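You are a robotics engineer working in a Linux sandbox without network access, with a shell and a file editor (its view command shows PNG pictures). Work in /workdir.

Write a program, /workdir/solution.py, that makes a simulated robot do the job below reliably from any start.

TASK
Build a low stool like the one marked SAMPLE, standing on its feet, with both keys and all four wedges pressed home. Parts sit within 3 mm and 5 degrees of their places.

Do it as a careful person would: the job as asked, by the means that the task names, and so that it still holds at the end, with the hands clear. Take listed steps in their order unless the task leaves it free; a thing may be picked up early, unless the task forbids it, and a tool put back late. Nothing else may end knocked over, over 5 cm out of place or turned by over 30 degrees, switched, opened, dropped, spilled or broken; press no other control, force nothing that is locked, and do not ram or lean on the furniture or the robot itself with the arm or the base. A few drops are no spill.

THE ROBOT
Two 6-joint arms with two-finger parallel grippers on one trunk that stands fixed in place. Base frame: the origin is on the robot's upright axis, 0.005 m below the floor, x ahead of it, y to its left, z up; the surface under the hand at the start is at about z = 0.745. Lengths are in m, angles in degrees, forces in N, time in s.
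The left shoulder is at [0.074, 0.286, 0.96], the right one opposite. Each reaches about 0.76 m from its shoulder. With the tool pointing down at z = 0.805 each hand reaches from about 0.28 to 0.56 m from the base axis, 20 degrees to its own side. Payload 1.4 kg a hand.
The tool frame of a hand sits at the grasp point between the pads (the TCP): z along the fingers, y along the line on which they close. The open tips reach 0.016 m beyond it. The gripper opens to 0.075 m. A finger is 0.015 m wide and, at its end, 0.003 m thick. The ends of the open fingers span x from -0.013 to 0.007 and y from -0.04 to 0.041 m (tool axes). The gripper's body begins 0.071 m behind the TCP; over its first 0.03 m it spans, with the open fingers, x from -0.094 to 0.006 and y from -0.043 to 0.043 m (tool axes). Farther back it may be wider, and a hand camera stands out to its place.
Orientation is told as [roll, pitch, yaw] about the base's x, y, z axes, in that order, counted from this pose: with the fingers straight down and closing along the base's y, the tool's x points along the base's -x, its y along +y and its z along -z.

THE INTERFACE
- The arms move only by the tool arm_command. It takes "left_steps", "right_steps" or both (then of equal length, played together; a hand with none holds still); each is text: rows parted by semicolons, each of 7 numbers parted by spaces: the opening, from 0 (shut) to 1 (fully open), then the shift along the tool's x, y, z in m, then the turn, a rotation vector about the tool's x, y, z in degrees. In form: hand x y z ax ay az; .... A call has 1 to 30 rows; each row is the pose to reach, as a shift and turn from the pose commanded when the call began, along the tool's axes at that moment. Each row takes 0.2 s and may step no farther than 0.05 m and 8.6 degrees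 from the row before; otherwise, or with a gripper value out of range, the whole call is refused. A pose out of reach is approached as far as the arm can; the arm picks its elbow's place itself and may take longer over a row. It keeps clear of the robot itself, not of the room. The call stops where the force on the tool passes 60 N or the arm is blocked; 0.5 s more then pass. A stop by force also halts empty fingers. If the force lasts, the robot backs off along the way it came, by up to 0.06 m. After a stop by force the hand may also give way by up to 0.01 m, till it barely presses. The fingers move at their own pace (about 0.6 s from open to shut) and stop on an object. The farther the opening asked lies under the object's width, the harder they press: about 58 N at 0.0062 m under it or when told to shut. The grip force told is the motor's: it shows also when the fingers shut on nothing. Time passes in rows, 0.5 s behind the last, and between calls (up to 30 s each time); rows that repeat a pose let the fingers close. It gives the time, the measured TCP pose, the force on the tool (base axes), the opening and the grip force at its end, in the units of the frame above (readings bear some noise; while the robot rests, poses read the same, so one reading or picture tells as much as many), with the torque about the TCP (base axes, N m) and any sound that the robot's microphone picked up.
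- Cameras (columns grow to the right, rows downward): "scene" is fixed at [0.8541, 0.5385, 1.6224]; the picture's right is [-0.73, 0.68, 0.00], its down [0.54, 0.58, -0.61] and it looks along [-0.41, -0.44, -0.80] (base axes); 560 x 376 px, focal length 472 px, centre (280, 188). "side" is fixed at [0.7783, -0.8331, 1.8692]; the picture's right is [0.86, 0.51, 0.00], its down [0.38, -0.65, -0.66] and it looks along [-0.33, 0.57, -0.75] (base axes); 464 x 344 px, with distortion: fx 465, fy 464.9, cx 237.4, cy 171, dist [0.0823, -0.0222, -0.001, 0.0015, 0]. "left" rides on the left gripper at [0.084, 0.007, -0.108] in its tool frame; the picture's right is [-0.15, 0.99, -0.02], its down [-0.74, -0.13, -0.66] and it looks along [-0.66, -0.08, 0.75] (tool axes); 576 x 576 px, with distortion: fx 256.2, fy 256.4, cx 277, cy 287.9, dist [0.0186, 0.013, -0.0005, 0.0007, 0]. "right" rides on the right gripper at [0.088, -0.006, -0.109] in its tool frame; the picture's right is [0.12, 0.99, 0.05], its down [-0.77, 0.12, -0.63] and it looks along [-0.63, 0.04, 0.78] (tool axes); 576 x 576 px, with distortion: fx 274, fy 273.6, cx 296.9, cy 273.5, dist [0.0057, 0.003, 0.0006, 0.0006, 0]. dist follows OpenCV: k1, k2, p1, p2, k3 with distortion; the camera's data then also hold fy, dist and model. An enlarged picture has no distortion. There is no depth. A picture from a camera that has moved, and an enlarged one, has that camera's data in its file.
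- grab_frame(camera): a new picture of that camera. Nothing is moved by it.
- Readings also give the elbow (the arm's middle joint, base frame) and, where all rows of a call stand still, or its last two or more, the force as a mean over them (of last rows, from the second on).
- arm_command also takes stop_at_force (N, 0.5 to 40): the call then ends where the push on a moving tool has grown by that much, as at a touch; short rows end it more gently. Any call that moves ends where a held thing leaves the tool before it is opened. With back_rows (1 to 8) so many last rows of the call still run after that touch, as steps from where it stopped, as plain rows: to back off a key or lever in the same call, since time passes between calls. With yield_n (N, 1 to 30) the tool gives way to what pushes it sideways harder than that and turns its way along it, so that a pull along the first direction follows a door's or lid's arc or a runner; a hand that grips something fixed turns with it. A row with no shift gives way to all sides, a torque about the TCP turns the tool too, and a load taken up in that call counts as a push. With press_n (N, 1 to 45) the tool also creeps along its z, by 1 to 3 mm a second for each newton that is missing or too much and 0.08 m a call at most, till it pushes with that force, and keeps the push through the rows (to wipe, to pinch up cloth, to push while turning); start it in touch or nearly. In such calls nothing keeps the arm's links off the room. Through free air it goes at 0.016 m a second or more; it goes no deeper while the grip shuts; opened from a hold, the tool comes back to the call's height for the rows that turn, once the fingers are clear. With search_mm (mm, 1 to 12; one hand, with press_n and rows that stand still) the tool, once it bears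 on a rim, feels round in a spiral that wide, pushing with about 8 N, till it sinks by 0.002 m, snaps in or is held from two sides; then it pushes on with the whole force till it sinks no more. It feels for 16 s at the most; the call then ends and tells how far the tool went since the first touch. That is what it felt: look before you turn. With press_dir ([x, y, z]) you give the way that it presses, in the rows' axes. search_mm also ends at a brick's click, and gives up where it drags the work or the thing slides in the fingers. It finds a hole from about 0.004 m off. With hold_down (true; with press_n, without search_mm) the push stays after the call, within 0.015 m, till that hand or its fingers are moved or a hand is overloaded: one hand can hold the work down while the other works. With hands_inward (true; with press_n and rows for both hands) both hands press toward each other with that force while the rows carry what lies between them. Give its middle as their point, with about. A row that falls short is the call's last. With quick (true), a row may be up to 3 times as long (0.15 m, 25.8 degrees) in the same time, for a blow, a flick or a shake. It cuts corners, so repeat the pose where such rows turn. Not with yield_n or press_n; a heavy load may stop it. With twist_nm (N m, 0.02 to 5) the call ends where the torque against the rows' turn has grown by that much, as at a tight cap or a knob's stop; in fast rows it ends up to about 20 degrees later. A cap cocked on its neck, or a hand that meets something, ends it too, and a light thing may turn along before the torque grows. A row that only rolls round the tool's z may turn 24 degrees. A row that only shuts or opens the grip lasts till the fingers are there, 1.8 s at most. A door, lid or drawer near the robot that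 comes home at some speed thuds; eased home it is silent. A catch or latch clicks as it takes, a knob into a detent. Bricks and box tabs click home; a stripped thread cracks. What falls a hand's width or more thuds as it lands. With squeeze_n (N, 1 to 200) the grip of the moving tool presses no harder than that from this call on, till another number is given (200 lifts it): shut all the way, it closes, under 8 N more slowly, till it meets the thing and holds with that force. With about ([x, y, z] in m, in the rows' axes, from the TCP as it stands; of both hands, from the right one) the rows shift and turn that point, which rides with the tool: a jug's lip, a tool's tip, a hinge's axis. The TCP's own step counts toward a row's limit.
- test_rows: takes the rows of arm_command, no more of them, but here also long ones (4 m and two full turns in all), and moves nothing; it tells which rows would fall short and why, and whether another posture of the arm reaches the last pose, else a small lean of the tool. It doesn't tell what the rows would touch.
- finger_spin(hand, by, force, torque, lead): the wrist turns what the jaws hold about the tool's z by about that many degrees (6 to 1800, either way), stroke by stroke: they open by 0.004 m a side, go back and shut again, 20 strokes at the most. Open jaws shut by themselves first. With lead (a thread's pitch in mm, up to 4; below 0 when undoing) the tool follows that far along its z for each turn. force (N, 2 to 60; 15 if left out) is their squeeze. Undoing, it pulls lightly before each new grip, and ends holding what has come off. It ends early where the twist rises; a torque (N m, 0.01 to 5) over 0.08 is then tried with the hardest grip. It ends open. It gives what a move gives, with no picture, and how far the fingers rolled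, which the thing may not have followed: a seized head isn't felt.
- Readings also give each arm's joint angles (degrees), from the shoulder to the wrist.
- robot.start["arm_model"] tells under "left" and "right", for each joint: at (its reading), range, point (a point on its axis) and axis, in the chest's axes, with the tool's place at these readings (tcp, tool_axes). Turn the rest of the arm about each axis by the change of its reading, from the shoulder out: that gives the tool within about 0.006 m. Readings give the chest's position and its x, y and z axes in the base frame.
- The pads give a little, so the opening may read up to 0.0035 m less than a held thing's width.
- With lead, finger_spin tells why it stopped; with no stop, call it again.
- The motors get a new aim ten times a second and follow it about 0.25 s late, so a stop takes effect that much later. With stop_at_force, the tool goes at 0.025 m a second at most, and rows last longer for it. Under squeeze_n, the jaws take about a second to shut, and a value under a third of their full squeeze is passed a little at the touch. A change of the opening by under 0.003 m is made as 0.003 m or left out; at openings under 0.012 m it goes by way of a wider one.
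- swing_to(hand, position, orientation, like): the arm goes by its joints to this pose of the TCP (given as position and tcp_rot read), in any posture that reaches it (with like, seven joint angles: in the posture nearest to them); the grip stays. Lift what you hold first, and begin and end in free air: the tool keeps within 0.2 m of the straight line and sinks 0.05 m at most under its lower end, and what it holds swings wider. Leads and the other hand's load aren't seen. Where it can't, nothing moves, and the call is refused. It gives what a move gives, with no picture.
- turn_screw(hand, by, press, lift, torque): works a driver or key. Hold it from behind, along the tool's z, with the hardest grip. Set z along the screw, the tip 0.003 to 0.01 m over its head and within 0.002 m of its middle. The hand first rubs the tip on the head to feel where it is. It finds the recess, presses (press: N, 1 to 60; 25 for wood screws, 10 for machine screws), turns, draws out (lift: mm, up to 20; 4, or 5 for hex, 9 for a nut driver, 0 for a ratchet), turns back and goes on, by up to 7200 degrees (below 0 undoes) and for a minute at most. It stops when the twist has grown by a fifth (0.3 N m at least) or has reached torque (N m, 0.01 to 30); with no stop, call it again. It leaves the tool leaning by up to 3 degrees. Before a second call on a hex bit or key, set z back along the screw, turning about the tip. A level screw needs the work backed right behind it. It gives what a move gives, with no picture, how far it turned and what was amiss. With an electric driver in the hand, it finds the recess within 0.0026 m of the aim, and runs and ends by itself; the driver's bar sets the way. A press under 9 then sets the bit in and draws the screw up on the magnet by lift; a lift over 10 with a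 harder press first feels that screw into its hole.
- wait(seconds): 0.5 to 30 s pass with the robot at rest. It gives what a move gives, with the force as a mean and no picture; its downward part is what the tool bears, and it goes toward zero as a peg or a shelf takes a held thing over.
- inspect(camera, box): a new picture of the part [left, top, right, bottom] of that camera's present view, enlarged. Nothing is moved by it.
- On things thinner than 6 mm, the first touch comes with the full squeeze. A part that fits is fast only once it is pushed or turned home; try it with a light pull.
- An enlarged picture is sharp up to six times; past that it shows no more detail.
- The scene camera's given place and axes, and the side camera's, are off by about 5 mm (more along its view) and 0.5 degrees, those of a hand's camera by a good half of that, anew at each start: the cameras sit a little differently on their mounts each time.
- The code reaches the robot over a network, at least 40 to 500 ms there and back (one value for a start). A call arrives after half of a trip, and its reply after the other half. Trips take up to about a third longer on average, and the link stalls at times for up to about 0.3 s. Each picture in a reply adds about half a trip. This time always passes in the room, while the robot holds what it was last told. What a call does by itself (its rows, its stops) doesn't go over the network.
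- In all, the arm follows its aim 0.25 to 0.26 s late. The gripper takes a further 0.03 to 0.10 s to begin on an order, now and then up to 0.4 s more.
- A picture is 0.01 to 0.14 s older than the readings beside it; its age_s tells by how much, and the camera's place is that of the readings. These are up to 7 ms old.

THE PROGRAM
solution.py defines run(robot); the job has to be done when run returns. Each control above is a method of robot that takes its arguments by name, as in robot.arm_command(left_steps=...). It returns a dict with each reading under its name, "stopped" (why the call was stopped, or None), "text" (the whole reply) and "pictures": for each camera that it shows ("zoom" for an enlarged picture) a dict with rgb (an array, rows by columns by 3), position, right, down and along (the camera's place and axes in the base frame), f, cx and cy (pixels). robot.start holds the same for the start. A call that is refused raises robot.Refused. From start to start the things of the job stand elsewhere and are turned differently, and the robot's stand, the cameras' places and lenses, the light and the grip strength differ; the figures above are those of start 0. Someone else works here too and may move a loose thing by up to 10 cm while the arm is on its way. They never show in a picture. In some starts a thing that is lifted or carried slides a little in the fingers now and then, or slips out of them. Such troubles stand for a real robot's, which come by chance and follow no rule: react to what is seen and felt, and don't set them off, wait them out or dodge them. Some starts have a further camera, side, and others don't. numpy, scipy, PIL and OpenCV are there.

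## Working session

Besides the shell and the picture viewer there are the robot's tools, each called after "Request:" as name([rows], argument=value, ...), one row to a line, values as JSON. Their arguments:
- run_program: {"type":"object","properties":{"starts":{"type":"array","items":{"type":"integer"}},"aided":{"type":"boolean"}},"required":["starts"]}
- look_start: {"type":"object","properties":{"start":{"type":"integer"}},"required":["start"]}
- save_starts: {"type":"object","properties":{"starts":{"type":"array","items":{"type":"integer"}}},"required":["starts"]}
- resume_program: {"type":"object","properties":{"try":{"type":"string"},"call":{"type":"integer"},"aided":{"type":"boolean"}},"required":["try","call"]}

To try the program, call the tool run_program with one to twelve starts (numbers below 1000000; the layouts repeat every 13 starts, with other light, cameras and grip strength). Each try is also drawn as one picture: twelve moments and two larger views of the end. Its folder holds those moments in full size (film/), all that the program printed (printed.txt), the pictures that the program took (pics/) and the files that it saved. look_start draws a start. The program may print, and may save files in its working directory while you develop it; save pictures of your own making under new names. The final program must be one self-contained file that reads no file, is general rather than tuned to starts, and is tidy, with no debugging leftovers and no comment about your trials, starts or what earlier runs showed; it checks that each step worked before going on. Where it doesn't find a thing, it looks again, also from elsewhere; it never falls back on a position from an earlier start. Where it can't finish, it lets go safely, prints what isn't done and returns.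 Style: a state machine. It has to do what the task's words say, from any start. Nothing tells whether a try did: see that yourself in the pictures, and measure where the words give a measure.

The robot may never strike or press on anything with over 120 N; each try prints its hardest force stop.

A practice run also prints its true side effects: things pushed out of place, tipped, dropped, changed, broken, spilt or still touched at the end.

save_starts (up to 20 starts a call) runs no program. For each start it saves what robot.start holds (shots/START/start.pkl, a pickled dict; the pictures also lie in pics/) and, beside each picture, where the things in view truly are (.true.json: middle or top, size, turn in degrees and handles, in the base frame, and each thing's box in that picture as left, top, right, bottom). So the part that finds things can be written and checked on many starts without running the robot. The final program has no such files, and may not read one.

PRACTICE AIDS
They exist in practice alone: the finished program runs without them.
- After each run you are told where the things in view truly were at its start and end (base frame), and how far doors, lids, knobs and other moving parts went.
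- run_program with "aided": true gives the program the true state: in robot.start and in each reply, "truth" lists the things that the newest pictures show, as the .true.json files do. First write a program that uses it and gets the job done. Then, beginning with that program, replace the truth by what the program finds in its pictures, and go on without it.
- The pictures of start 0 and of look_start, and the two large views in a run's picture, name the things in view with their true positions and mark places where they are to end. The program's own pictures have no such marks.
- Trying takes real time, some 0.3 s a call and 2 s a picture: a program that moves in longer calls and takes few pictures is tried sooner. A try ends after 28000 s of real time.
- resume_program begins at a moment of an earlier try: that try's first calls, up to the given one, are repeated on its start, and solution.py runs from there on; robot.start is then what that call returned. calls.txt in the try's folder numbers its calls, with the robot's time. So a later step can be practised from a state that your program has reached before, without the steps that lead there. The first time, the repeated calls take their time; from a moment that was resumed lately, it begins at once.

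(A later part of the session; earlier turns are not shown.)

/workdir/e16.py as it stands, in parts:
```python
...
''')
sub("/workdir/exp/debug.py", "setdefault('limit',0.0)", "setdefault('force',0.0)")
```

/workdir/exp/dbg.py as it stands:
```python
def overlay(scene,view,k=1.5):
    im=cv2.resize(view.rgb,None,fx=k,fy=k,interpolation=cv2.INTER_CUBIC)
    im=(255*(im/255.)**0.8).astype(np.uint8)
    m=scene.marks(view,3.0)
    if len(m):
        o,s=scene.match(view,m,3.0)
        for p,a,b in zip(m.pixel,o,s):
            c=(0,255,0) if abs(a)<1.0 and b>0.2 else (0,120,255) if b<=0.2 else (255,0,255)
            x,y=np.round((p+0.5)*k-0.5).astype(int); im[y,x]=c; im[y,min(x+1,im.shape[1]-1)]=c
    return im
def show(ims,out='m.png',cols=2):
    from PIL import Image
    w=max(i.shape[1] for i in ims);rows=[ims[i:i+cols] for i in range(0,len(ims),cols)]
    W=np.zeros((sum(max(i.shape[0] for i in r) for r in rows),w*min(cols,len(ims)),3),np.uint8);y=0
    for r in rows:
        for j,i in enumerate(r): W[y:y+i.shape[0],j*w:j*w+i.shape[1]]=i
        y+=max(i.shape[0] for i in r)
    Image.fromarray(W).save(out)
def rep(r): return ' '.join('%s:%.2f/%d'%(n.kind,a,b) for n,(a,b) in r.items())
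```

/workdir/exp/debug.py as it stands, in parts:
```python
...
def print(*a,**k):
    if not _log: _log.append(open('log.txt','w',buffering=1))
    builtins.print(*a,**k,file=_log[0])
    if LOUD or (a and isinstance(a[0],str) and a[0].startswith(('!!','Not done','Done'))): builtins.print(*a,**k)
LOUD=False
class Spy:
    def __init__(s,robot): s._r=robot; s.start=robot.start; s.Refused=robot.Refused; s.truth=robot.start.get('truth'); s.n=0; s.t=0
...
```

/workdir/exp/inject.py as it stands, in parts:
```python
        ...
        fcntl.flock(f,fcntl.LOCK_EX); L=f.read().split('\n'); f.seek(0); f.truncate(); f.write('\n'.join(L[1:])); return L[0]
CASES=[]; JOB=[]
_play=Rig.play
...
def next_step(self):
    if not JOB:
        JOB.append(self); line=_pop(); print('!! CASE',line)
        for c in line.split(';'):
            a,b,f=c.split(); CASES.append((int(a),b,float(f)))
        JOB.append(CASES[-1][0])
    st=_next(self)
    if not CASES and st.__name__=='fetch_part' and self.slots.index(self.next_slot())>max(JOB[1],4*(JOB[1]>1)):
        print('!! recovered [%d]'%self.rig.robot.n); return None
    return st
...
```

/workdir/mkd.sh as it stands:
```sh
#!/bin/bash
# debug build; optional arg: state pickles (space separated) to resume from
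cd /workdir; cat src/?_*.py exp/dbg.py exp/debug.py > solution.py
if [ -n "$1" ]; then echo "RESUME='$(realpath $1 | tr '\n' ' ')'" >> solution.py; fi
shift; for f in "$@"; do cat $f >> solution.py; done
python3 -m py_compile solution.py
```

Request:
resume_program(try="046_start8", call=214, aided=true)

```text
start 8: the program ran to its end; ended at 651 s after 165 calls; force stops 0; side effects: st end0 is still touched; st end1 is still touched; picture: runs/094_start8/film.png
truly, at the start (base frame, m): stool stretcher middle [0.503, 0.099, 0.756], turned 1.0 degrees; stool end middle [0.613, -0.252, 0.808], turned -86.0 degrees; stool foot middle [0.543, -0.023, 0.747], turned -147.0 degrees; seat board middle [0.621, 0.526, 0.744], turned -153.0 degrees; tusk key middle [0.484, -0.29, 0.769], turned -86.0 degrees; stool end middle [0.618, -0.327, 0.808], turned -86.0 degrees; stool foot middle [0.437, 0.168, 0.747], turned 99.0 degrees; seat board middle [0.496, 0.314, 0.744], turned -145.0 degrees; tusk key middle [0.487, -0.346, 0.769], turned -86.0 degrees; tenon wedge middle [0.429, -0.25, 0.76], turned -86.0 degrees; tenon wedge middle [0.432, -0.295, 0.76], turned -86.0 degrees; tenon wedge middle [0.435, -0.339, 0.76], turned -86.0 degrees; tenon wedge middle [0.439, -0.384, 0.76], turned -86.0 degrees
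truly, at the end (base frame, m): stool stretcher middle [0.439, 0.037, 0.812], turned 90.0 degrees; stool end middle [0.439, 0.13, 0.814], turned -90.0 degrees; stool foot middle [0.439, 0.127, 0.747], turned -90.0 degrees; seat board middle [0.621, 0.526, 0.744], turned -153.0 degrees; tusk key middle [0.484, -0.29, 0.769], turned -86.0 degrees; stool end middle [0.439, -0.088, 0.814], turned -90.0 degrees; stool foot middle [0.439, -0.089, 0.747], turned 90.0 degrees; seat board middle [0.496, 0.314, 0.744], turned -145.0 degrees; tusk key middle [0.487, -0.346, 0.769], turned -86.0 degrees; tenon wedge middle [0.429, -0.25, 0.76], turned -86.0 degrees; tenon wedge middle [0.432, -0.295, 0.76], turned -86.0 degrees; tenon wedge middle [0.435, -0.339, 0.76], turned -86.0 degrees; tenon wedge middle [0.439, -0.384, 0.76], turned -86.0 degrees
!! found end moved 119 turned 95 up [  -0. -100.    0.] low 0 [223]
!! [247] the end isn't where it should be ['tip_part', 'move', 'watch'] []
!! lost end [251]
!! found end moved 30 turned 10 up [-100.    0.    0.] low -0 [262]
!! reached close_frame [379]
```

```bash
cd /workdir && cat > cases.txt <<'E'
0 travel .5;4 travel .5;9 travel .5
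2 travel .5;5 travel .5;7 travel .6
3 travel .5;6 travel .6;10 travel .7
4 travel .3;8 travel .5;11 travel .85
1 travel .6;5 travel .8;8 travel .85
2 travel .3;3 travel .8;12 travel .4
4 travel .7;6 travel .3;7 travel .85
3 travel .3;5 travel .3;9 travel .8
2 travel .8;7 travel .3;10 travel .3
4 travel .85;6 travel .85;11 travel .6
0 travel .7;3 travel .65;8 travel .7
2 travel .65;5 travel .65;12 travel .65
E
sed -i "s/if not CASES and st.__name__=='fetch_part' and/if STOP_EARLY and not CASES and st.__name__=='fetch_part' and/; s/^CASES=\[\]; JOB=\[\]/CASES=[]; JOB=[]; STOP_EARLY=False/" exp/inject.py
python3 - <<'E'
p='/workdir/exp/debug.py'; s=open(p).read()
s=s.replace("a[0].startswith(('!!','Not done','Done'))","a[0].startswith(SAY)").replace("LOUD=False\n","LOUD=False; SAY=('!!','Not done','Done')\n",1)
open(p,'w').write(s)
E
echo "SAY=('!! CASE','!! CRASH','Not done','Done')" > exp/quiet.py; ./mkd.sh "" exp/inject.py exp/quiet.py
```

```text
(no output)
```

Request:
run_program(starts=[200,201,202,203,204,205,206,207,208,209,210,211], aided=true)

```text
start 200: the program ran to its end; ended at 1718 s after 1241 calls; force stops 1, the hardest at 66 N; side effects: none; picture: runs/095_start200/film.png
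truly, at the start (base frame, m): stool stretcher middle [0.44, -0.108, 0.757], turned -17.0 degrees; stool end middle [0.493, -0.332, 0.81], turned -97.0 degrees; stool foot middle [0.463, 0.048, 0.748], turned 77.0 degrees; seat board middle [0.459, 0.22, 0.745], turned -4.0 degrees; tusk key middle [0.359, -0.345, 0.77], turned -97.0 degrees; stool end middle [0.484, -0.406, 0.81], turned -97.0 degrees; stool foot middle [0.369, 0.403, 0.748], turned -16.0 degrees; seat board middle [0.542, 0.289, 0.745], turned -3.0 degrees; tusk key middle [0.352, -0.401, 0.77], turned -97.0 degrees; tenon wedge middle [0.313, -0.295, 0.761], turned -97.0 degrees; tenon wedge middle [0.307, -0.34, 0.761], turned -97.0 degrees; tenon wedge middle [0.302, -0.384, 0.761], turned -97.0 degrees; tenon wedge middle [0.297, -0.429, 0.761], turned -97.0 degrees
truly, at the end (base frame, m): stool stretcher middle [0.45, -0.128, 0.807], turned 73.0 degrees; stool end middle [0.477, -0.042, 0.806], turned -105.0 degrees; stool foot middle [0.42, -0.226, 0.748], turned 72.0 degrees; seat board middle [0.459, 0.22, 0.745], turned -4.0 degrees; tusk key middle [0.479, -0.026, 0.847], turned -105.0 degrees; stool end middle [0.42, -0.226, 0.812], turned 72.0 degrees; stool foot middle [0.36, -0.001, 0.748], turned -82.0 degrees; seat board middle [0.542, 0.289, 0.745], turned -3.0 degrees; tusk key middle [0.352, -0.401, 0.77], turned -97.0 degrees; tenon wedge middle [0.313, -0.295, 0.761], turned -97.0 degrees; tenon wedge middle [0.307, -0.34, 0.761], turned -97.0 degrees; tenon wedge middle [0.302, -0.384, 0.761], turned -97.0 degrees; tenon wedge middle [0.297, -0.429, 0.761], turned -97.0 degrees
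!! CASE 4 travel .7;6 travel .3;7 travel .85
Not done; not found: key; not built in: key, key, board, board, wedge, wedge, wedge, wedge; not in its place: foot.

start 201: the program ran to its end; ended at 1367 s after 910 calls; force stops 0; side effects: none; picture: runs/095_start201/film.png
truly, at the start (base frame, m): stool stretcher middle [0.457, -0.335, 0.76], turned -17.0 degrees; stool end middle [0.434, -0.446, 0.814], turned -102.0 degrees; stool foot middle [0.495, -0.199, 0.75], turned 16.0 degrees; seat board middle [0.472, 0.013, 0.747], turned -7.0 degrees; tusk key middle [0.3, -0.449, 0.773], turned -102.0 degrees; stool end middle [0.419, -0.522, 0.814], turned -102.0 degrees; stool foot middle [0.532, 0.315, 0.75], turned 1.0 degrees; seat board middle [0.57, 0.122, 0.747], turned -11.0 degrees; tusk key middle [0.288, -0.505, 0.773], turned -102.0 degrees; tenon wedge middle [0.257, -0.394, 0.764], turned -102.0 degrees; tenon wedge middle [0.248, -0.439, 0.764], turned -102.0 degrees; tenon wedge middle [0.238, -0.484, 0.764], turned -102.0 degrees; tenon wedge middle [0.229, -0.53, 0.764], turned -102.0 degrees
truly, at the end (base frame, m): stool stretcher middle [0.368, -0.133, 0.814], turned 80.0 degrees; stool end middle [0.385, -0.043, 0.816], turned -100.0 degrees; stool foot middle [0.385, -0.043, 0.75], turned 80.0 degrees; seat board middle [0.401, -0.139, 0.877], turned 80.0 degrees; tusk key middle [0.388, -0.027, 0.827], turned 80.0 degrees; stool end middle [0.352, -0.224, 0.816], turned -100.0 degrees; stool foot middle [0.352, -0.223, 0.75], turned -100.0 degrees; seat board middle [0.336, -0.128, 0.877], turned -100.0 degrees; tusk key middle [0.349, -0.24, 0.826], turned 80.0 degrees; tenon wedge middle [0.353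, -0.037, 0.889], turned 79.0 degrees; tenon wedge middle [0.417, -0.049, 0.889], turned 80.0 degrees; tenon wedge middle [0.32, -0.218, 0.889], turned -101.0 degrees; tenon wedge middle [0.384, -0.23, 0.889], turned -100.0 degrees
!! CASE 0 travel .7;3 travel .65;8 travel .7
Done: the stool is built.

start 202: the program ran to its end; ended at 1508 s after 961 calls; force stops 0; side effects: st stretcher on the floor; picture: runs/095_start202/film.png
truly, at the start (base frame, m): stool stretcher middle [0.419, -0.132, 0.768], turned -80.0 degrees; stool end middle [0.663, -0.306, 0.824], turned -75.0 degrees; stool foot middle [0.592, -0.036, 0.758], turned 42.0 degrees; seat board middle [0.455, 0.182, 0.755], turned 19.0 degrees; tusk key middle [0.544, -0.368, 0.782], turned -75.0 degrees; stool end middle [0.683, -0.382, 0.824], turned -75.0 degrees; stool foot middle [0.325, 0.428, 0.758], turned -53.0 degrees; seat board middle [0.477, 0.288, 0.755], turned 26.0 degrees; tusk key middle [0.56, -0.425, 0.782], turned -75.0 degrees; tenon wedge middle [0.48, -0.336, 0.772], turned -75.0 degrees; tenon wedge middle [0.492, -0.382, 0.772], turned -75.0 degrees; tenon wedge middle [0.504, -0.429, 0.772], turned -75.0 degrees; tenon wedge middle [0.516, -0.475, 0.772], turned -75.0 degrees
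truly, at the end (base frame, m): stool stretcher middle [-0.108, -0.502, 0.018], turned 107.0 degrees; stool end middle [0.382, 0.045, 0.826], turned -72.0 degrees; stool foot middle [0.486, -0.188, 0.758], turned -71.0 degrees; seat board middle [0.455, 0.182, 0.755], turned 19.0 degrees; tusk key middle [0.544, -0.368, 0.782], turned -75.0 degrees; stool end middle [0.683, -0.382, 0.824], turned -75.0 degrees; stool foot middle [0.382, 0.045, 0.758], turned -72.0 degrees; seat board middle [0.477, 0.288, 0.755], turned 26.0 degrees; tusk key middle [0.56, -0.425, 0.782], turned -75.0 degrees; tenon wedge middle [0.48, -0.336, 0.772], turned -75.0 degrees; tenon wedge middle [0.492, -0.382, 0.772], turned -75.0 degrees; tenon wedge middle [0.504, -0.429, 0.772], turned -75.0 degrees; tenon wedge middle [0.516, -0.475, 0.772], turned -75.0 degrees
!! CASE 3 travel .5;6 travel .6;10 travel .7
Not done; not found: stretcher; not built in: stretcher, end, key, key, board, board, wedge, wedge, wedge, wedge; not in its place: foot, end.

start 203: the program ran to its end; ended at 1637 s after 1258 calls; force stops 0; side effects: none; picture: runs/095_start203/film.png
truly, at the start (base frame, m): stool stretcher middle [0.503, 0.099, 0.756], turned 1.0 degrees; stool end middle [0.613, -0.252, 0.808], turned -86.0 degrees; stool foot middle [0.543, -0.023, 0.747], turned -147.0 degrees; seat board middle [0.621, 0.527, 0.744], turned -153.0 degrees; tusk key middle [0.484, -0.29, 0.769], turned -86.0 degrees; stool end middle [0.618, -0.327, 0.808], turned -86.0 degrees; stool foot middle [0.437, 0.168, 0.747], turned 99.0 degrees; seat board middle [0.496, 0.314, 0.744], turned -145.0 degrees; tusk key middle [0.488, -0.346, 0.769], turned -86.0 degrees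; tenon wedge middle [0.429, -0.25, 0.76], turned -86.0 degrees; tenon wedge middle [0.432, -0.295, 0.76], turned -86.0 degrees; tenon wedge middle [0.435, -0.339, 0.76], turned -86.0 degrees; tenon wedge middle [0.439, -0.384, 0.76], turned -86.0 degrees
truly, at the end (base frame, m): stool stretcher middle [0.598, -0.407, 0.756], turned 20.0 degrees; stool end middle [0.48, 0.027, 0.745], turned -56.0 degrees; stool foot middle [0.393, 0.459, 0.747], turned -6.0 degrees; seat board middle [0.621, 0.527, 0.744], turned -153.0 degrees; tusk key middle [0.484, -0.29, 0.769], turned -86.0 degrees; stool end middle [0.618, -0.327, 0.808], turned -86.0 degrees; stool foot middle [0.44, -0.119, 0.747], turned 90.0 degrees; seat board middle [0.496, 0.314, 0.744], turned -145.0 degrees; tusk key middle [0.488, -0.346, 0.769], turned -86.0 degrees; tenon wedge middle [0.429, -0.25, 0.76], turned -86.0 degrees; tenon wedge middle [0.432, -0.295, 0.76], turned -86.0 degrees; tenon wedge middle [0.435, -0.339, 0.76], turned -86.0 degrees; tenon wedge middle [0.439, -0.384, 0.76], turned -86.0 degrees
!! CASE 2 travel .65;5 travel .65;12 travel .65
Not done; not built in: foot, end, stretcher, end, key, key, board, board, wedge, wedge, wedge, wedge.

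start 204: the program ran to its end; ended at 1691 s after 1376 calls; force stops 0; side effects: none; picture: runs/095_start204/film.png
truly, at the start (base frame, m): stool stretcher middle [0.499, -0.057, 0.756], turned 94.0 degrees; stool end middle [0.617, -0.261, 0.808], turned -86.0 degrees; stool foot middle [0.632, 0.052, 0.746], turned -91.0 degrees; seat board middle [0.513, 0.24, 0.743], turned 12.0 degrees; tusk key middle [0.488, -0.298, 0.769], turned -86.0 degrees; stool end middle [0.622, -0.336, 0.808], turned -86.0 degrees; stool foot middle [0.519, 0.444, 0.746], turned -89.0 degrees; seat board middle [0.504, 0.338, 0.743], turned 0.0 degrees; tusk key middle [0.492, -0.355, 0.769], turned -86.0 degrees; tenon wedge middle [0.433, -0.258, 0.759], turned -86.0 degrees; tenon wedge middle [0.436, -0.303, 0.759], turned -86.0 degrees; tenon wedge middle [0.439, -0.348, 0.759], turned -86.0 degrees; tenon wedge middle [0.442, -0.393, 0.759], turned -86.0 degrees
truly, at the end (base frame, m): stool stretcher middle [0.441, -0.007, 0.79], turned 90.0 degrees; stool end middle [0.466, -0.045, 0.744], turned -59.0 degrees; stool foot middle [0.535, -0.172, 0.746], turned -83.0 degrees; seat board middle [0.513, 0.24, 0.743], turned 12.0 degrees; tusk key middle [0.488, -0.298, 0.769], turned -86.0 degrees; stool end middle [0.441, 0.088, 0.812], turned -90.0 degrees; stool foot middle [0.441, 0.098, 0.748], turned -90.0 degrees; seat board middle [0.504, 0.338, 0.743], turned 0.0 degrees; tusk key middle [0.492, -0.355, 0.769], turned -86.0 degrees; tenon wedge middle [0.433, -0.258, 0.759], turned -86.0 degrees; tenon wedge middle [0.436, -0.303, 0.759], turned -86.0 degrees; tenon wedge middle [0.439, -0.348, 0.759], turned -86.0 degrees;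 tenon wedge middle [0.442, -0.393, 0.759], turned -86.0 degrees
!! CASE 2 travel .8;7 travel .3;10 travel .3
Not done; not built in: foot, end, key, key, board, board, wedge, wedge, wedge, wedge; not in its place: foot, end, stretcher.

start 205: the program ran to its end; ended at 1515 s after 1052 calls; force stops 0; side effects: st key0 on the floor; picture: runs/095_start205/film.png
truly, at the start (base frame, m): stool stretcher middle [0.677, -0.047, 0.77], turned -178.0 degrees; stool end middle [0.603, -0.165, 0.822], turned -83.0 degrees; stool foot middle [0.489, 0.077, 0.76], turned 97.0 degrees; seat board middle [0.437, 0.258, 0.758], turned 31.0 degrees; tusk key middle [0.476, -0.21, 0.783], turned -83.0 degrees; stool end middle [0.612, -0.24, 0.822], turned -83.0 degrees; stool foot middle [0.543, 0.604, 0.76], turned 161.0 degrees; seat board middle [0.549, 0.447, 0.758], turned -156.0 degrees; tusk key middle [0.483, -0.266, 0.783], turned -83.0 degrees; tenon wedge middle [0.42, -0.172, 0.774], turned -83.0 degrees; tenon wedge middle [0.425, -0.217, 0.774], turned -83.0 degrees; tenon wedge middle [0.43, -0.262, 0.774], turned -83.0 degrees; tenon wedge middle [0.436, -0.306, 0.774], turned -83.0 degrees
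truly, at the end (base frame, m): stool stretcher middle [0.425, 0.0, 0.822], turned -80.0 degrees; stool end middle [0.41, 0.088, 0.824], turned -80.0 degrees; stool foot middle [0.41, 0.088, 0.76], turned 100.0 degrees; seat board middle [0.335, 0.471, 0.758], turned 95.0 degrees; tusk key middle [0.162, 0.17, 0.014], turned 145.0 degrees; stool end middle [0.44, -0.088, 0.824], turned -80.0 degrees; stool foot middle [0.44, -0.088, 0.76], turned 100.0 degrees; seat board middle [0.549, 0.447, 0.758], turned -156.0 degrees; tusk key middle [0.483, -0.266, 0.783], turned -83.0 degrees; tenon wedge middle [0.42, -0.172, 0.774], turned -83.0 degrees; tenon wedge middle [0.425, -0.217, 0.774], turned -83.0 degrees; tenon wedge middle [0.43, -0.262, 0.774], turned -83.0 degrees; tenon wedge middle [0.436, -0.306, 0.774], turned -83.0 degrees
!! CASE 1 travel .6;5 travel .8;8 travel .85
Not done; not found: key; not built in: key, key, board, board, wedge, wedge, wedge, wedge.

start 206: the program ran to its end; ended at 2852 s after 1723 calls; force stops 0; side effects: none; picture: runs/095_start206/film.png
truly, at the start (base frame, m): stool stretcher middle [0.477, -0.211, 0.766], turned 86.0 degrees; stool end middle [0.511, -0.432, 0.82], turned -99.0 degrees; stool foot middle [0.599, -0.16, 0.757], turned -30.0 degrees; seat board middle [0.527, 0.081, 0.754], turned -23.0 degrees; tusk key middle [0.377, -0.44, 0.78], turned -99.0 degrees; stool end middle [0.499, -0.508, 0.82], turned -99.0 degrees; stool foot middle [0.63, 0.293, 0.757], turned -147.0 degrees; seat board middle [0.537, 0.191, 0.754], turned -14.0 degrees; tusk key middle [0.368, -0.498, 0.78], turned -99.0 degrees; tenon wedge middle [0.331, -0.387, 0.77], turned -99.0 degrees; tenon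 wedge middle [0.324, -0.433, 0.77], turned -99.0 degrees; tenon wedge middle [0.317, -0.479, 0.77], turned -99.0 degrees; tenon wedge middle [0.31, -0.525, 0.77], turned -99.0 degrees
truly, at the end (base frame, m): stool stretcher middle [0.399, -0.165, 0.82], turned 80.0 degrees; stool end middle [0.415, -0.075, 0.822], turned -100.0 degrees; stool foot middle [0.415, -0.075, 0.757], turned -100.0 degrees; seat board middle [0.431, -0.171, 0.883], turned -100.0 degrees; stool end middle [0.382, -0.255, 0.822], turned 80.0 degrees; stool foot middle [0.382, -0.255, 0.757], turned -100.0 degrees; seat board middle [0.367, -0.16, 0.883], turned -100.0 degrees; tusk key middle [0.379, -0.272, 0.833], turned 80.0 degrees; tenon wedge middle [0.375, -0.108, 0.894], turned -100.0 degrees; tenon wedge middle [0.324, -0.433, 0.77], turned -99.0 degrees; tenon wedge middle [0.317, -0.479, 0.77], turned -99.0 degrees; tenon wedge middle [0.31, -0.525, 0.77], turned -99.0 degrees
!! CASE 3 travel .3;5 travel .3;9 travel .8
Not done; not found: wedge; not built in: wedge, wedge, wedge, wedge.

start 207: the program ran to its end; ended at 1636 s after 1246 calls; force stops 0; side effects: st end0 on the floor; picture: runs/095_start207/film.png
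truly, at the start (base frame, m): stool stretcher middle [0.467, -0.015, 0.752], turned -82.0 degrees; stool end middle [0.596, -0.25, 0.806], turned -93.0 degrees; stool foot middle [0.582, 0.079, 0.742], turned 60.0 degrees; seat board middle [0.536, 0.236, 0.739], turned -10.0 degrees; tusk key middle [0.464, -0.273, 0.765], turned -93.0 degrees; stool end middle [0.592, -0.328, 0.806], turned -93.0 degrees; stool foot middle [0.572, 0.483, 0.742], turned -81.0 degrees; seat board middle [0.549, 0.358, 0.739], turned -3.0 degrees; tusk key middle [0.461, -0.331, 0.765], turned -93.0 degrees; tenon wedge middle [0.413, -0.224, 0.756], turned -93.0 degrees; tenon wedge middle [0.411, -0.271, 0.756], turned -93.0 degrees; tenon wedge middle [0.408, -0.317, 0.756], turned -93.0 degrees; tenon wedge middle [0.406, -0.364, 0.756], turned -93.0 degrees
truly, at the end (base frame, m): stool stretcher middle [0.557, -0.407, 0.752], turned -169.0 degrees; stool foot middle [0.458, -0.137, 0.742], turned 90.0 degrees; seat board middle [0.536, 0.236, 0.739], turned -10.0 degrees; tusk key middle [0.464, -0.273, 0.765], turned -93.0 degrees; stool end middle [0.592, -0.328, 0.806], turned -93.0 degrees; stool foot middle [0.455, 0.05, 0.742], turned -90.0 degrees; seat board middle [0.549, 0.358, 0.739], turned -3.0 degrees; tusk key middle [0.461, -0.331, 0.765], turned -93.0 degrees; tenon wedge middle [0.413, -0.224, 0.756], turned -93.0 degrees; tenon wedge middle [0.411, -0.271, 0.756], turned -93.0 degrees; tenon wedge middle [0.408, -0.317, 0.756], turned -93.0 degrees; tenon wedge middle [0.406, -0.364, 0.756], turned -93.0 degrees
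!! CASE 2 travel .5;5 travel .5;7 travel .6
Not done; not found: end; not built in: end, stretcher, end, key, key, board, board, wedge, wedge, wedge, wedge; not in its place: foot.

start 208: the program ran to its end; ended at 2815 s after 2043 calls; force stops 0; side effects: none; picture: runs/095_start208/film.png
truly, at the start (base frame, m): stool stretcher middle [0.498, -0.254, 0.767], turned 179.0 degrees; stool end middle [0.473, -0.36, 0.822], turned -96.0 degrees; stool foot middle [0.365, 0.092, 0.757], turned -157.0 degrees; seat board middle [0.44, -0.082, 0.754], turned 40.0 degrees; tusk key middle [0.341, -0.376, 0.78], turned -96.0 degrees; stool end middle [0.465, -0.439, 0.822], turned -96.0 degrees; stool foot middle [0.546, 0.133, 0.757], turned 173.0 degrees; seat board middle [0.358, 0.399, 0.754], turned 81.0 degrees; tusk key middle [0.334, -0.435, 0.78], turned -96.0 degrees; tenon wedge middle [0.291, -0.324, 0.771], turned -96.0 degrees; tenon wedge middle [0.286, -0.371, 0.771], turned -96.0 degrees; tenon wedge middle [0.281, -0.418, 0.771], turned -96.0 degrees; tenon wedge middle [0.276, -0.466, 0.771], turned -96.0 degrees
truly, at the end (base frame, m): stool stretcher middle [0.365, -0.089, 0.822], turned -89.0 degrees; stool end middle [0.364, 0.005, 0.824], turned -89.0 degrees; stool foot middle [0.363, 0.005, 0.757], turned -89.0 degrees; seat board middle [0.399, -0.088, 0.886], turned 91.0 degrees; stool end middle [0.367, -0.183, 0.824], turned 91.0 degrees; stool foot middle [0.367, -0.183, 0.757], turned -89.0 degrees; seat board middle [0.332, -0.09, 0.886], turned -89.0 degrees; tusk key middle [0.368, -0.199, 0.835], turned 91.0 degrees; tenon wedge middle [0.33, 0.004, 0.899], turned -89.0 degrees; tenon wedge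 middle [0.397, 0.006, 0.899], turned -89.0 degrees; tenon wedge middle [0.334, -0.192, 0.905], turned -86.0 degrees; tenon wedge middle [0.276, -0.466, 0.771], turned -96.0 degrees
!! CASE 4 travel .3;8 travel .5;11 travel .85
Not done; not found: wedge; not built in: wedge, wedge.

start 209: the program ran to its end; ended at 1436 s after 1105 calls; force stops 0; side effects: none; picture: runs/095_start209/film.png
truly, at the start (base frame, m): stool stretcher middle [0.504, -0.264, 0.759], turned -7.0 degrees; stool end middle [0.541, -0.368, 0.812], turned -95.0 degrees; stool foot middle [0.591, -0.017, 0.75], turned 129.0 degrees; seat board middle [0.538, 0.144, 0.747], turned 3.0 degrees; tusk key middle [0.407, -0.385, 0.772], turned -95.0 degrees; stool end middle [0.534, -0.443, 0.812], turned -95.0 degrees; stool foot middle [0.631, 0.421, 0.75], turned 98.0 degrees; seat board middle [0.588, 0.245, 0.747], turned 165.0 degrees; tusk key middle [0.402, -0.441, 0.772], turned -95.0 degrees; tenon wedge middle [0.36, -0.336, 0.763], turned -95.0 degrees; tenon wedge middle [0.356, -0.381, 0.763], turned -95.0 degrees; tenon wedge middle [0.351, -0.426, 0.763], turned -95.0 degrees; tenon wedge middle [0.347, -0.471, 0.763], turned -95.0 degrees
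truly, at the end (base frame, m): stool stretcher middle [0.436, -0.115, 0.811], turned 92.0 degrees; stool end middle [0.433, -0.025, 0.814], turned -89.0 degrees; stool foot middle [0.432, -0.025, 0.75], turned 90.0 degrees; seat board middle [0.404, -0.116, 0.873], turned -88.0 degrees; tusk key middle [0.432, -0.009, 0.824], turned 92.0 degrees; stool end middle [0.44, -0.205, 0.814], turned 91.0 degrees; stool foot middle [0.439, -0.205, 0.75], turned 91.0 degrees; seat board middle [0.468, -0.115, 0.873], turned 92.0 degrees; tusk key middle [0.44, -0.221, 0.824], turned 92.0 degrees; tenon wedge middle [0.4, -0.026, 0.886], turned -89.0 degrees; tenon wedge middle [0.465, -0.025, 0.886], turned -89.0 degrees; tenon wedge middle [0.408, -0.205, 0.886], turned -88.0 degrees; tenon wedge middle [0.472, -0.204, 0.886], turned -89.0 degrees
!! CASE 4 travel .85;6 travel .85;11 travel .6
Done: the stool is built.

start 210: the program ran to its end; ended at 2059 s after 1451 calls; force stops 0; side effects: none; picture: runs/095_start210/film.png
truly, at the start (base frame, m): stool stretcher middle [0.605, 0.14, 0.758], turned -99.0 degrees; stool end middle [0.622, -0.1, 0.81], turned -83.0 degrees; stool foot middle [0.477, 0.062, 0.748], turned 9.0 degrees; seat board middle [0.53, 0.407, 0.746], turned 35.0 degrees; tusk key middle [0.495, -0.144, 0.771], turned -83.0 degrees; stool end middle [0.631, -0.173, 0.81], turned -83.0 degrees; stool foot middle [0.385, 0.656, 0.748], turned -111.0 degrees; seat board middle [0.493, 0.553, 0.746], turned 12.0 degrees; tusk key middle [0.501, -0.2, 0.771], turned -83.0 degrees; tenon wedge middle [0.439, -0.107, 0.761], turned -83.0 degrees; tenon wedge middle [0.444, -0.152, 0.761], turned -83.0 degrees; tenon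 wedge middle [0.449, -0.196, 0.761], turned -83.0 degrees; tenon wedge middle [0.455, -0.24, 0.761], turned -83.0 degrees
truly, at the end (base frame, m): stool stretcher middle [0.439, 0.057, 0.809], turned -77.0 degrees; stool end middle [0.46, -0.029, 0.811], turned -78.0 degrees; stool foot middle [0.418, 0.143, 0.748], turned 102.0 degrees; seat board middle [0.408, 0.05, 0.87], turned -77.0 degrees; tusk key middle [0.415, 0.158, 0.822], turned -77.0 degrees; stool end middle [0.419, 0.143, 0.811], turned -78.0 degrees; stool foot middle [0.459, -0.029, 0.748], turned -78.0 degrees; seat board middle [0.47, 0.064, 0.87], turned -77.0 degrees; tusk key middle [0.463, -0.044, 0.822], turned -76.0 degrees; tenon wedge middle [0.388, 0.136, 0.882], turned -78.0 degrees; tenon wedge middle [0.45, 0.149, 0.882], turned -78.0 degrees; tenon wedge middle [0.429, -0.036, 0.882], turned -78.0 degrees; tenon wedge middle [0.49, -0.022, 0.882], turned 102.0 degrees
!! CASE 2 travel .3;3 travel .8;12 travel .4
Done: the stool is built.

start 211: the program ran to its end; ended at 1945 s after 1237 calls; force stops 0; side effects: none; picture: runs/095_start211/film.png
truly, at the start (base frame, m): stool stretcher middle [0.446, 0.048, 0.755], turned -151.0 degrees; stool end middle [0.485, -0.203, 0.808], turned -94.0 degrees; stool foot middle [0.546, 0.198, 0.745], turned -137.0 degrees; seat board middle [0.441, 0.336, 0.743], turned -4.0 degrees; tusk key middle [0.352, -0.224, 0.768], turned -94.0 degrees; stool end middle [0.48, -0.279, 0.808], turned -94.0 degrees; stool foot middle [0.512, 0.515, 0.745], turned 66.0 degrees; seat board middle [0.441, 0.434, 0.743], turned 174.0 degrees; tusk key middle [0.349, -0.281, 0.768], turned -94.0 degrees; tenon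 wedge middle [0.303, -0.175, 0.759], turned -94.0 degrees; tenon wedge middle [0.3, -0.221, 0.759], turned -94.0 degrees; tenon wedge middle [0.297, -0.267, 0.759], turned -94.0 degrees; tenon wedge middle [0.294, -0.313, 0.759], turned -94.0 degrees
truly, at the end (base frame, m): stool stretcher middle [0.349, -0.008, 0.808], turned -88.0 degrees; stool end middle [0.346, 0.083, 0.81], turned -88.0 degrees; stool foot middle [0.352, -0.099, 0.745], turned -89.0 degrees; seat board middle [0.317, -0.009, 0.871], turned -88.0 degrees; tusk key middle [0.346, 0.099, 0.821], turned -89.0 degrees; stool end middle [0.352, -0.099, 0.81], turned -89.0 degrees; stool foot middle [0.346, 0.083, 0.745], turned 91.0 degrees; seat board middle [0.381, -0.007, 0.871], turned 92.0 degrees; tusk key middle [0.352, -0.115, 0.821], turned 91.0 degrees; tenon wedge middle [0.319, -0.099, 0.883], turned 92.0 degrees; tenon wedge middle [0.314, 0.082, 0.883], turned -89.0 degrees; tenon wedge middle [0.379, 0.084, 0.883], turned -89.0 degrees; tenon wedge middle [0.384, -0.098, 0.883], turned -89.0 degrees
!! CASE 0 travel .5;4 travel .5;9 travel .5
Done: the stool is built.
```

```bash
cd /workdir; ls; wc -l src/*.py
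```

```text
D.json
__pycache__
a.pkl
a.txt
all_scene.png
b.pkl
b.txt
c.pkl
cases.txt
cp.py
e1.py
e10.py
e11.py
e12.py
e13.py
e14.py
e15.py
e16.py
e17.py
e18.py
e2.py
e3.py
e4.py
e5.py
e6.py
e7.py
e8.py
e9.py
ed.py
errs.py
exp
fin.py
final.py
first_states.txt
fitdims.py
k0.py
kf.py
ks.py
lint.py
looks.py
m.png
m2.png
mk.sh
mkd.sh
mkfinal.sh
mkx.sh
mont.py
o1.txt
o2.txt
o52.txt
o54.txt
off.py
p1.py
p10.py
p11.py
p12.py
p13.py
p14.py
p2.py
p20.py
p21.py
p22.py
p23.py
p24.py
p25.py
p26.py
p27.py
p3.py
p4.py
p5.py
p6.py
p7.py
p8.py
p9.py
patch.py
pics
replay.py
runs
shots
solution.py
src
src_v1
src_v10
src_v11
src_v2
src_v3
src_v4
src_v5
src_v6
src_v7
src_v8
src_v9
start0
t1.py
t10.py
t11.py
t12.py
t13.py
t14.py
t15.py
t16.py
t17.py
t18.py
t2.py
t20.py
t21.py
t22.py
t23.py
t24.py
t25.py
t26.py
t27.py
t28.py
t3.py
t30.py
t31.py
t4.py
t40.py
t41.py
t42.py
t43.py
t44.py
t5.py
t50.py
t51.py
t52.py
t53.py
t6.py
t60.py
t61.py
t62.py
t63.py
t64.py
t65.py
t66.py
t67.py
t7.py
t70.py
t71.py
t8.py
t80.py
t81.py
t82.py
t83.py
t84.py
t85.py
t86.py
t87.py
t9.py
tr.py
which.txt
wrap.txt
   115 src/a_base.py
   122 src/b_shape.py
   116 src/c_parts.py
   449 src/d_vision.py
   266 src/e_arm.py
   331 src/f_rig.py
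   278 src/g_find.py
   605 src/h_plan.py
   294 src/i_skill.py
   858 src/j_job.py
  3434 total
```

```bash
cd /workdir; cat mkfinal.sh mkd.sh; cp -r src src_v12; ./mkfinal.sh use; wc -l solution.py; awk 'length>120' final.py | wc -l
```

```text
#!/bin/bash
cd /workdir; cat src/?_*.py | grep -v '^\s*if DEBUG' > final.py
python3 -m py_compile final.py && python3 lint.py final.py; grep -n DEBUG final.py; wc -l final.py
[ "$1" = use ] && cp final.py solution.py
true
#!/bin/bash
# debug build; optional arg: state pickles (space separated) to resume from
cd /workdir; cat src/?_*.py exp/dbg.py exp/debug.py > solution.py
if [ -n "$1" ]; then echo "RESUME='$(realpath $1 | tr '\n' ' ')'" >> solution.py; fi
shift; for f in "$@"; do cat $f >> solution.py; done
python3 -m py_compile solution.py
3391 final.py
3391 solution.py
0
```

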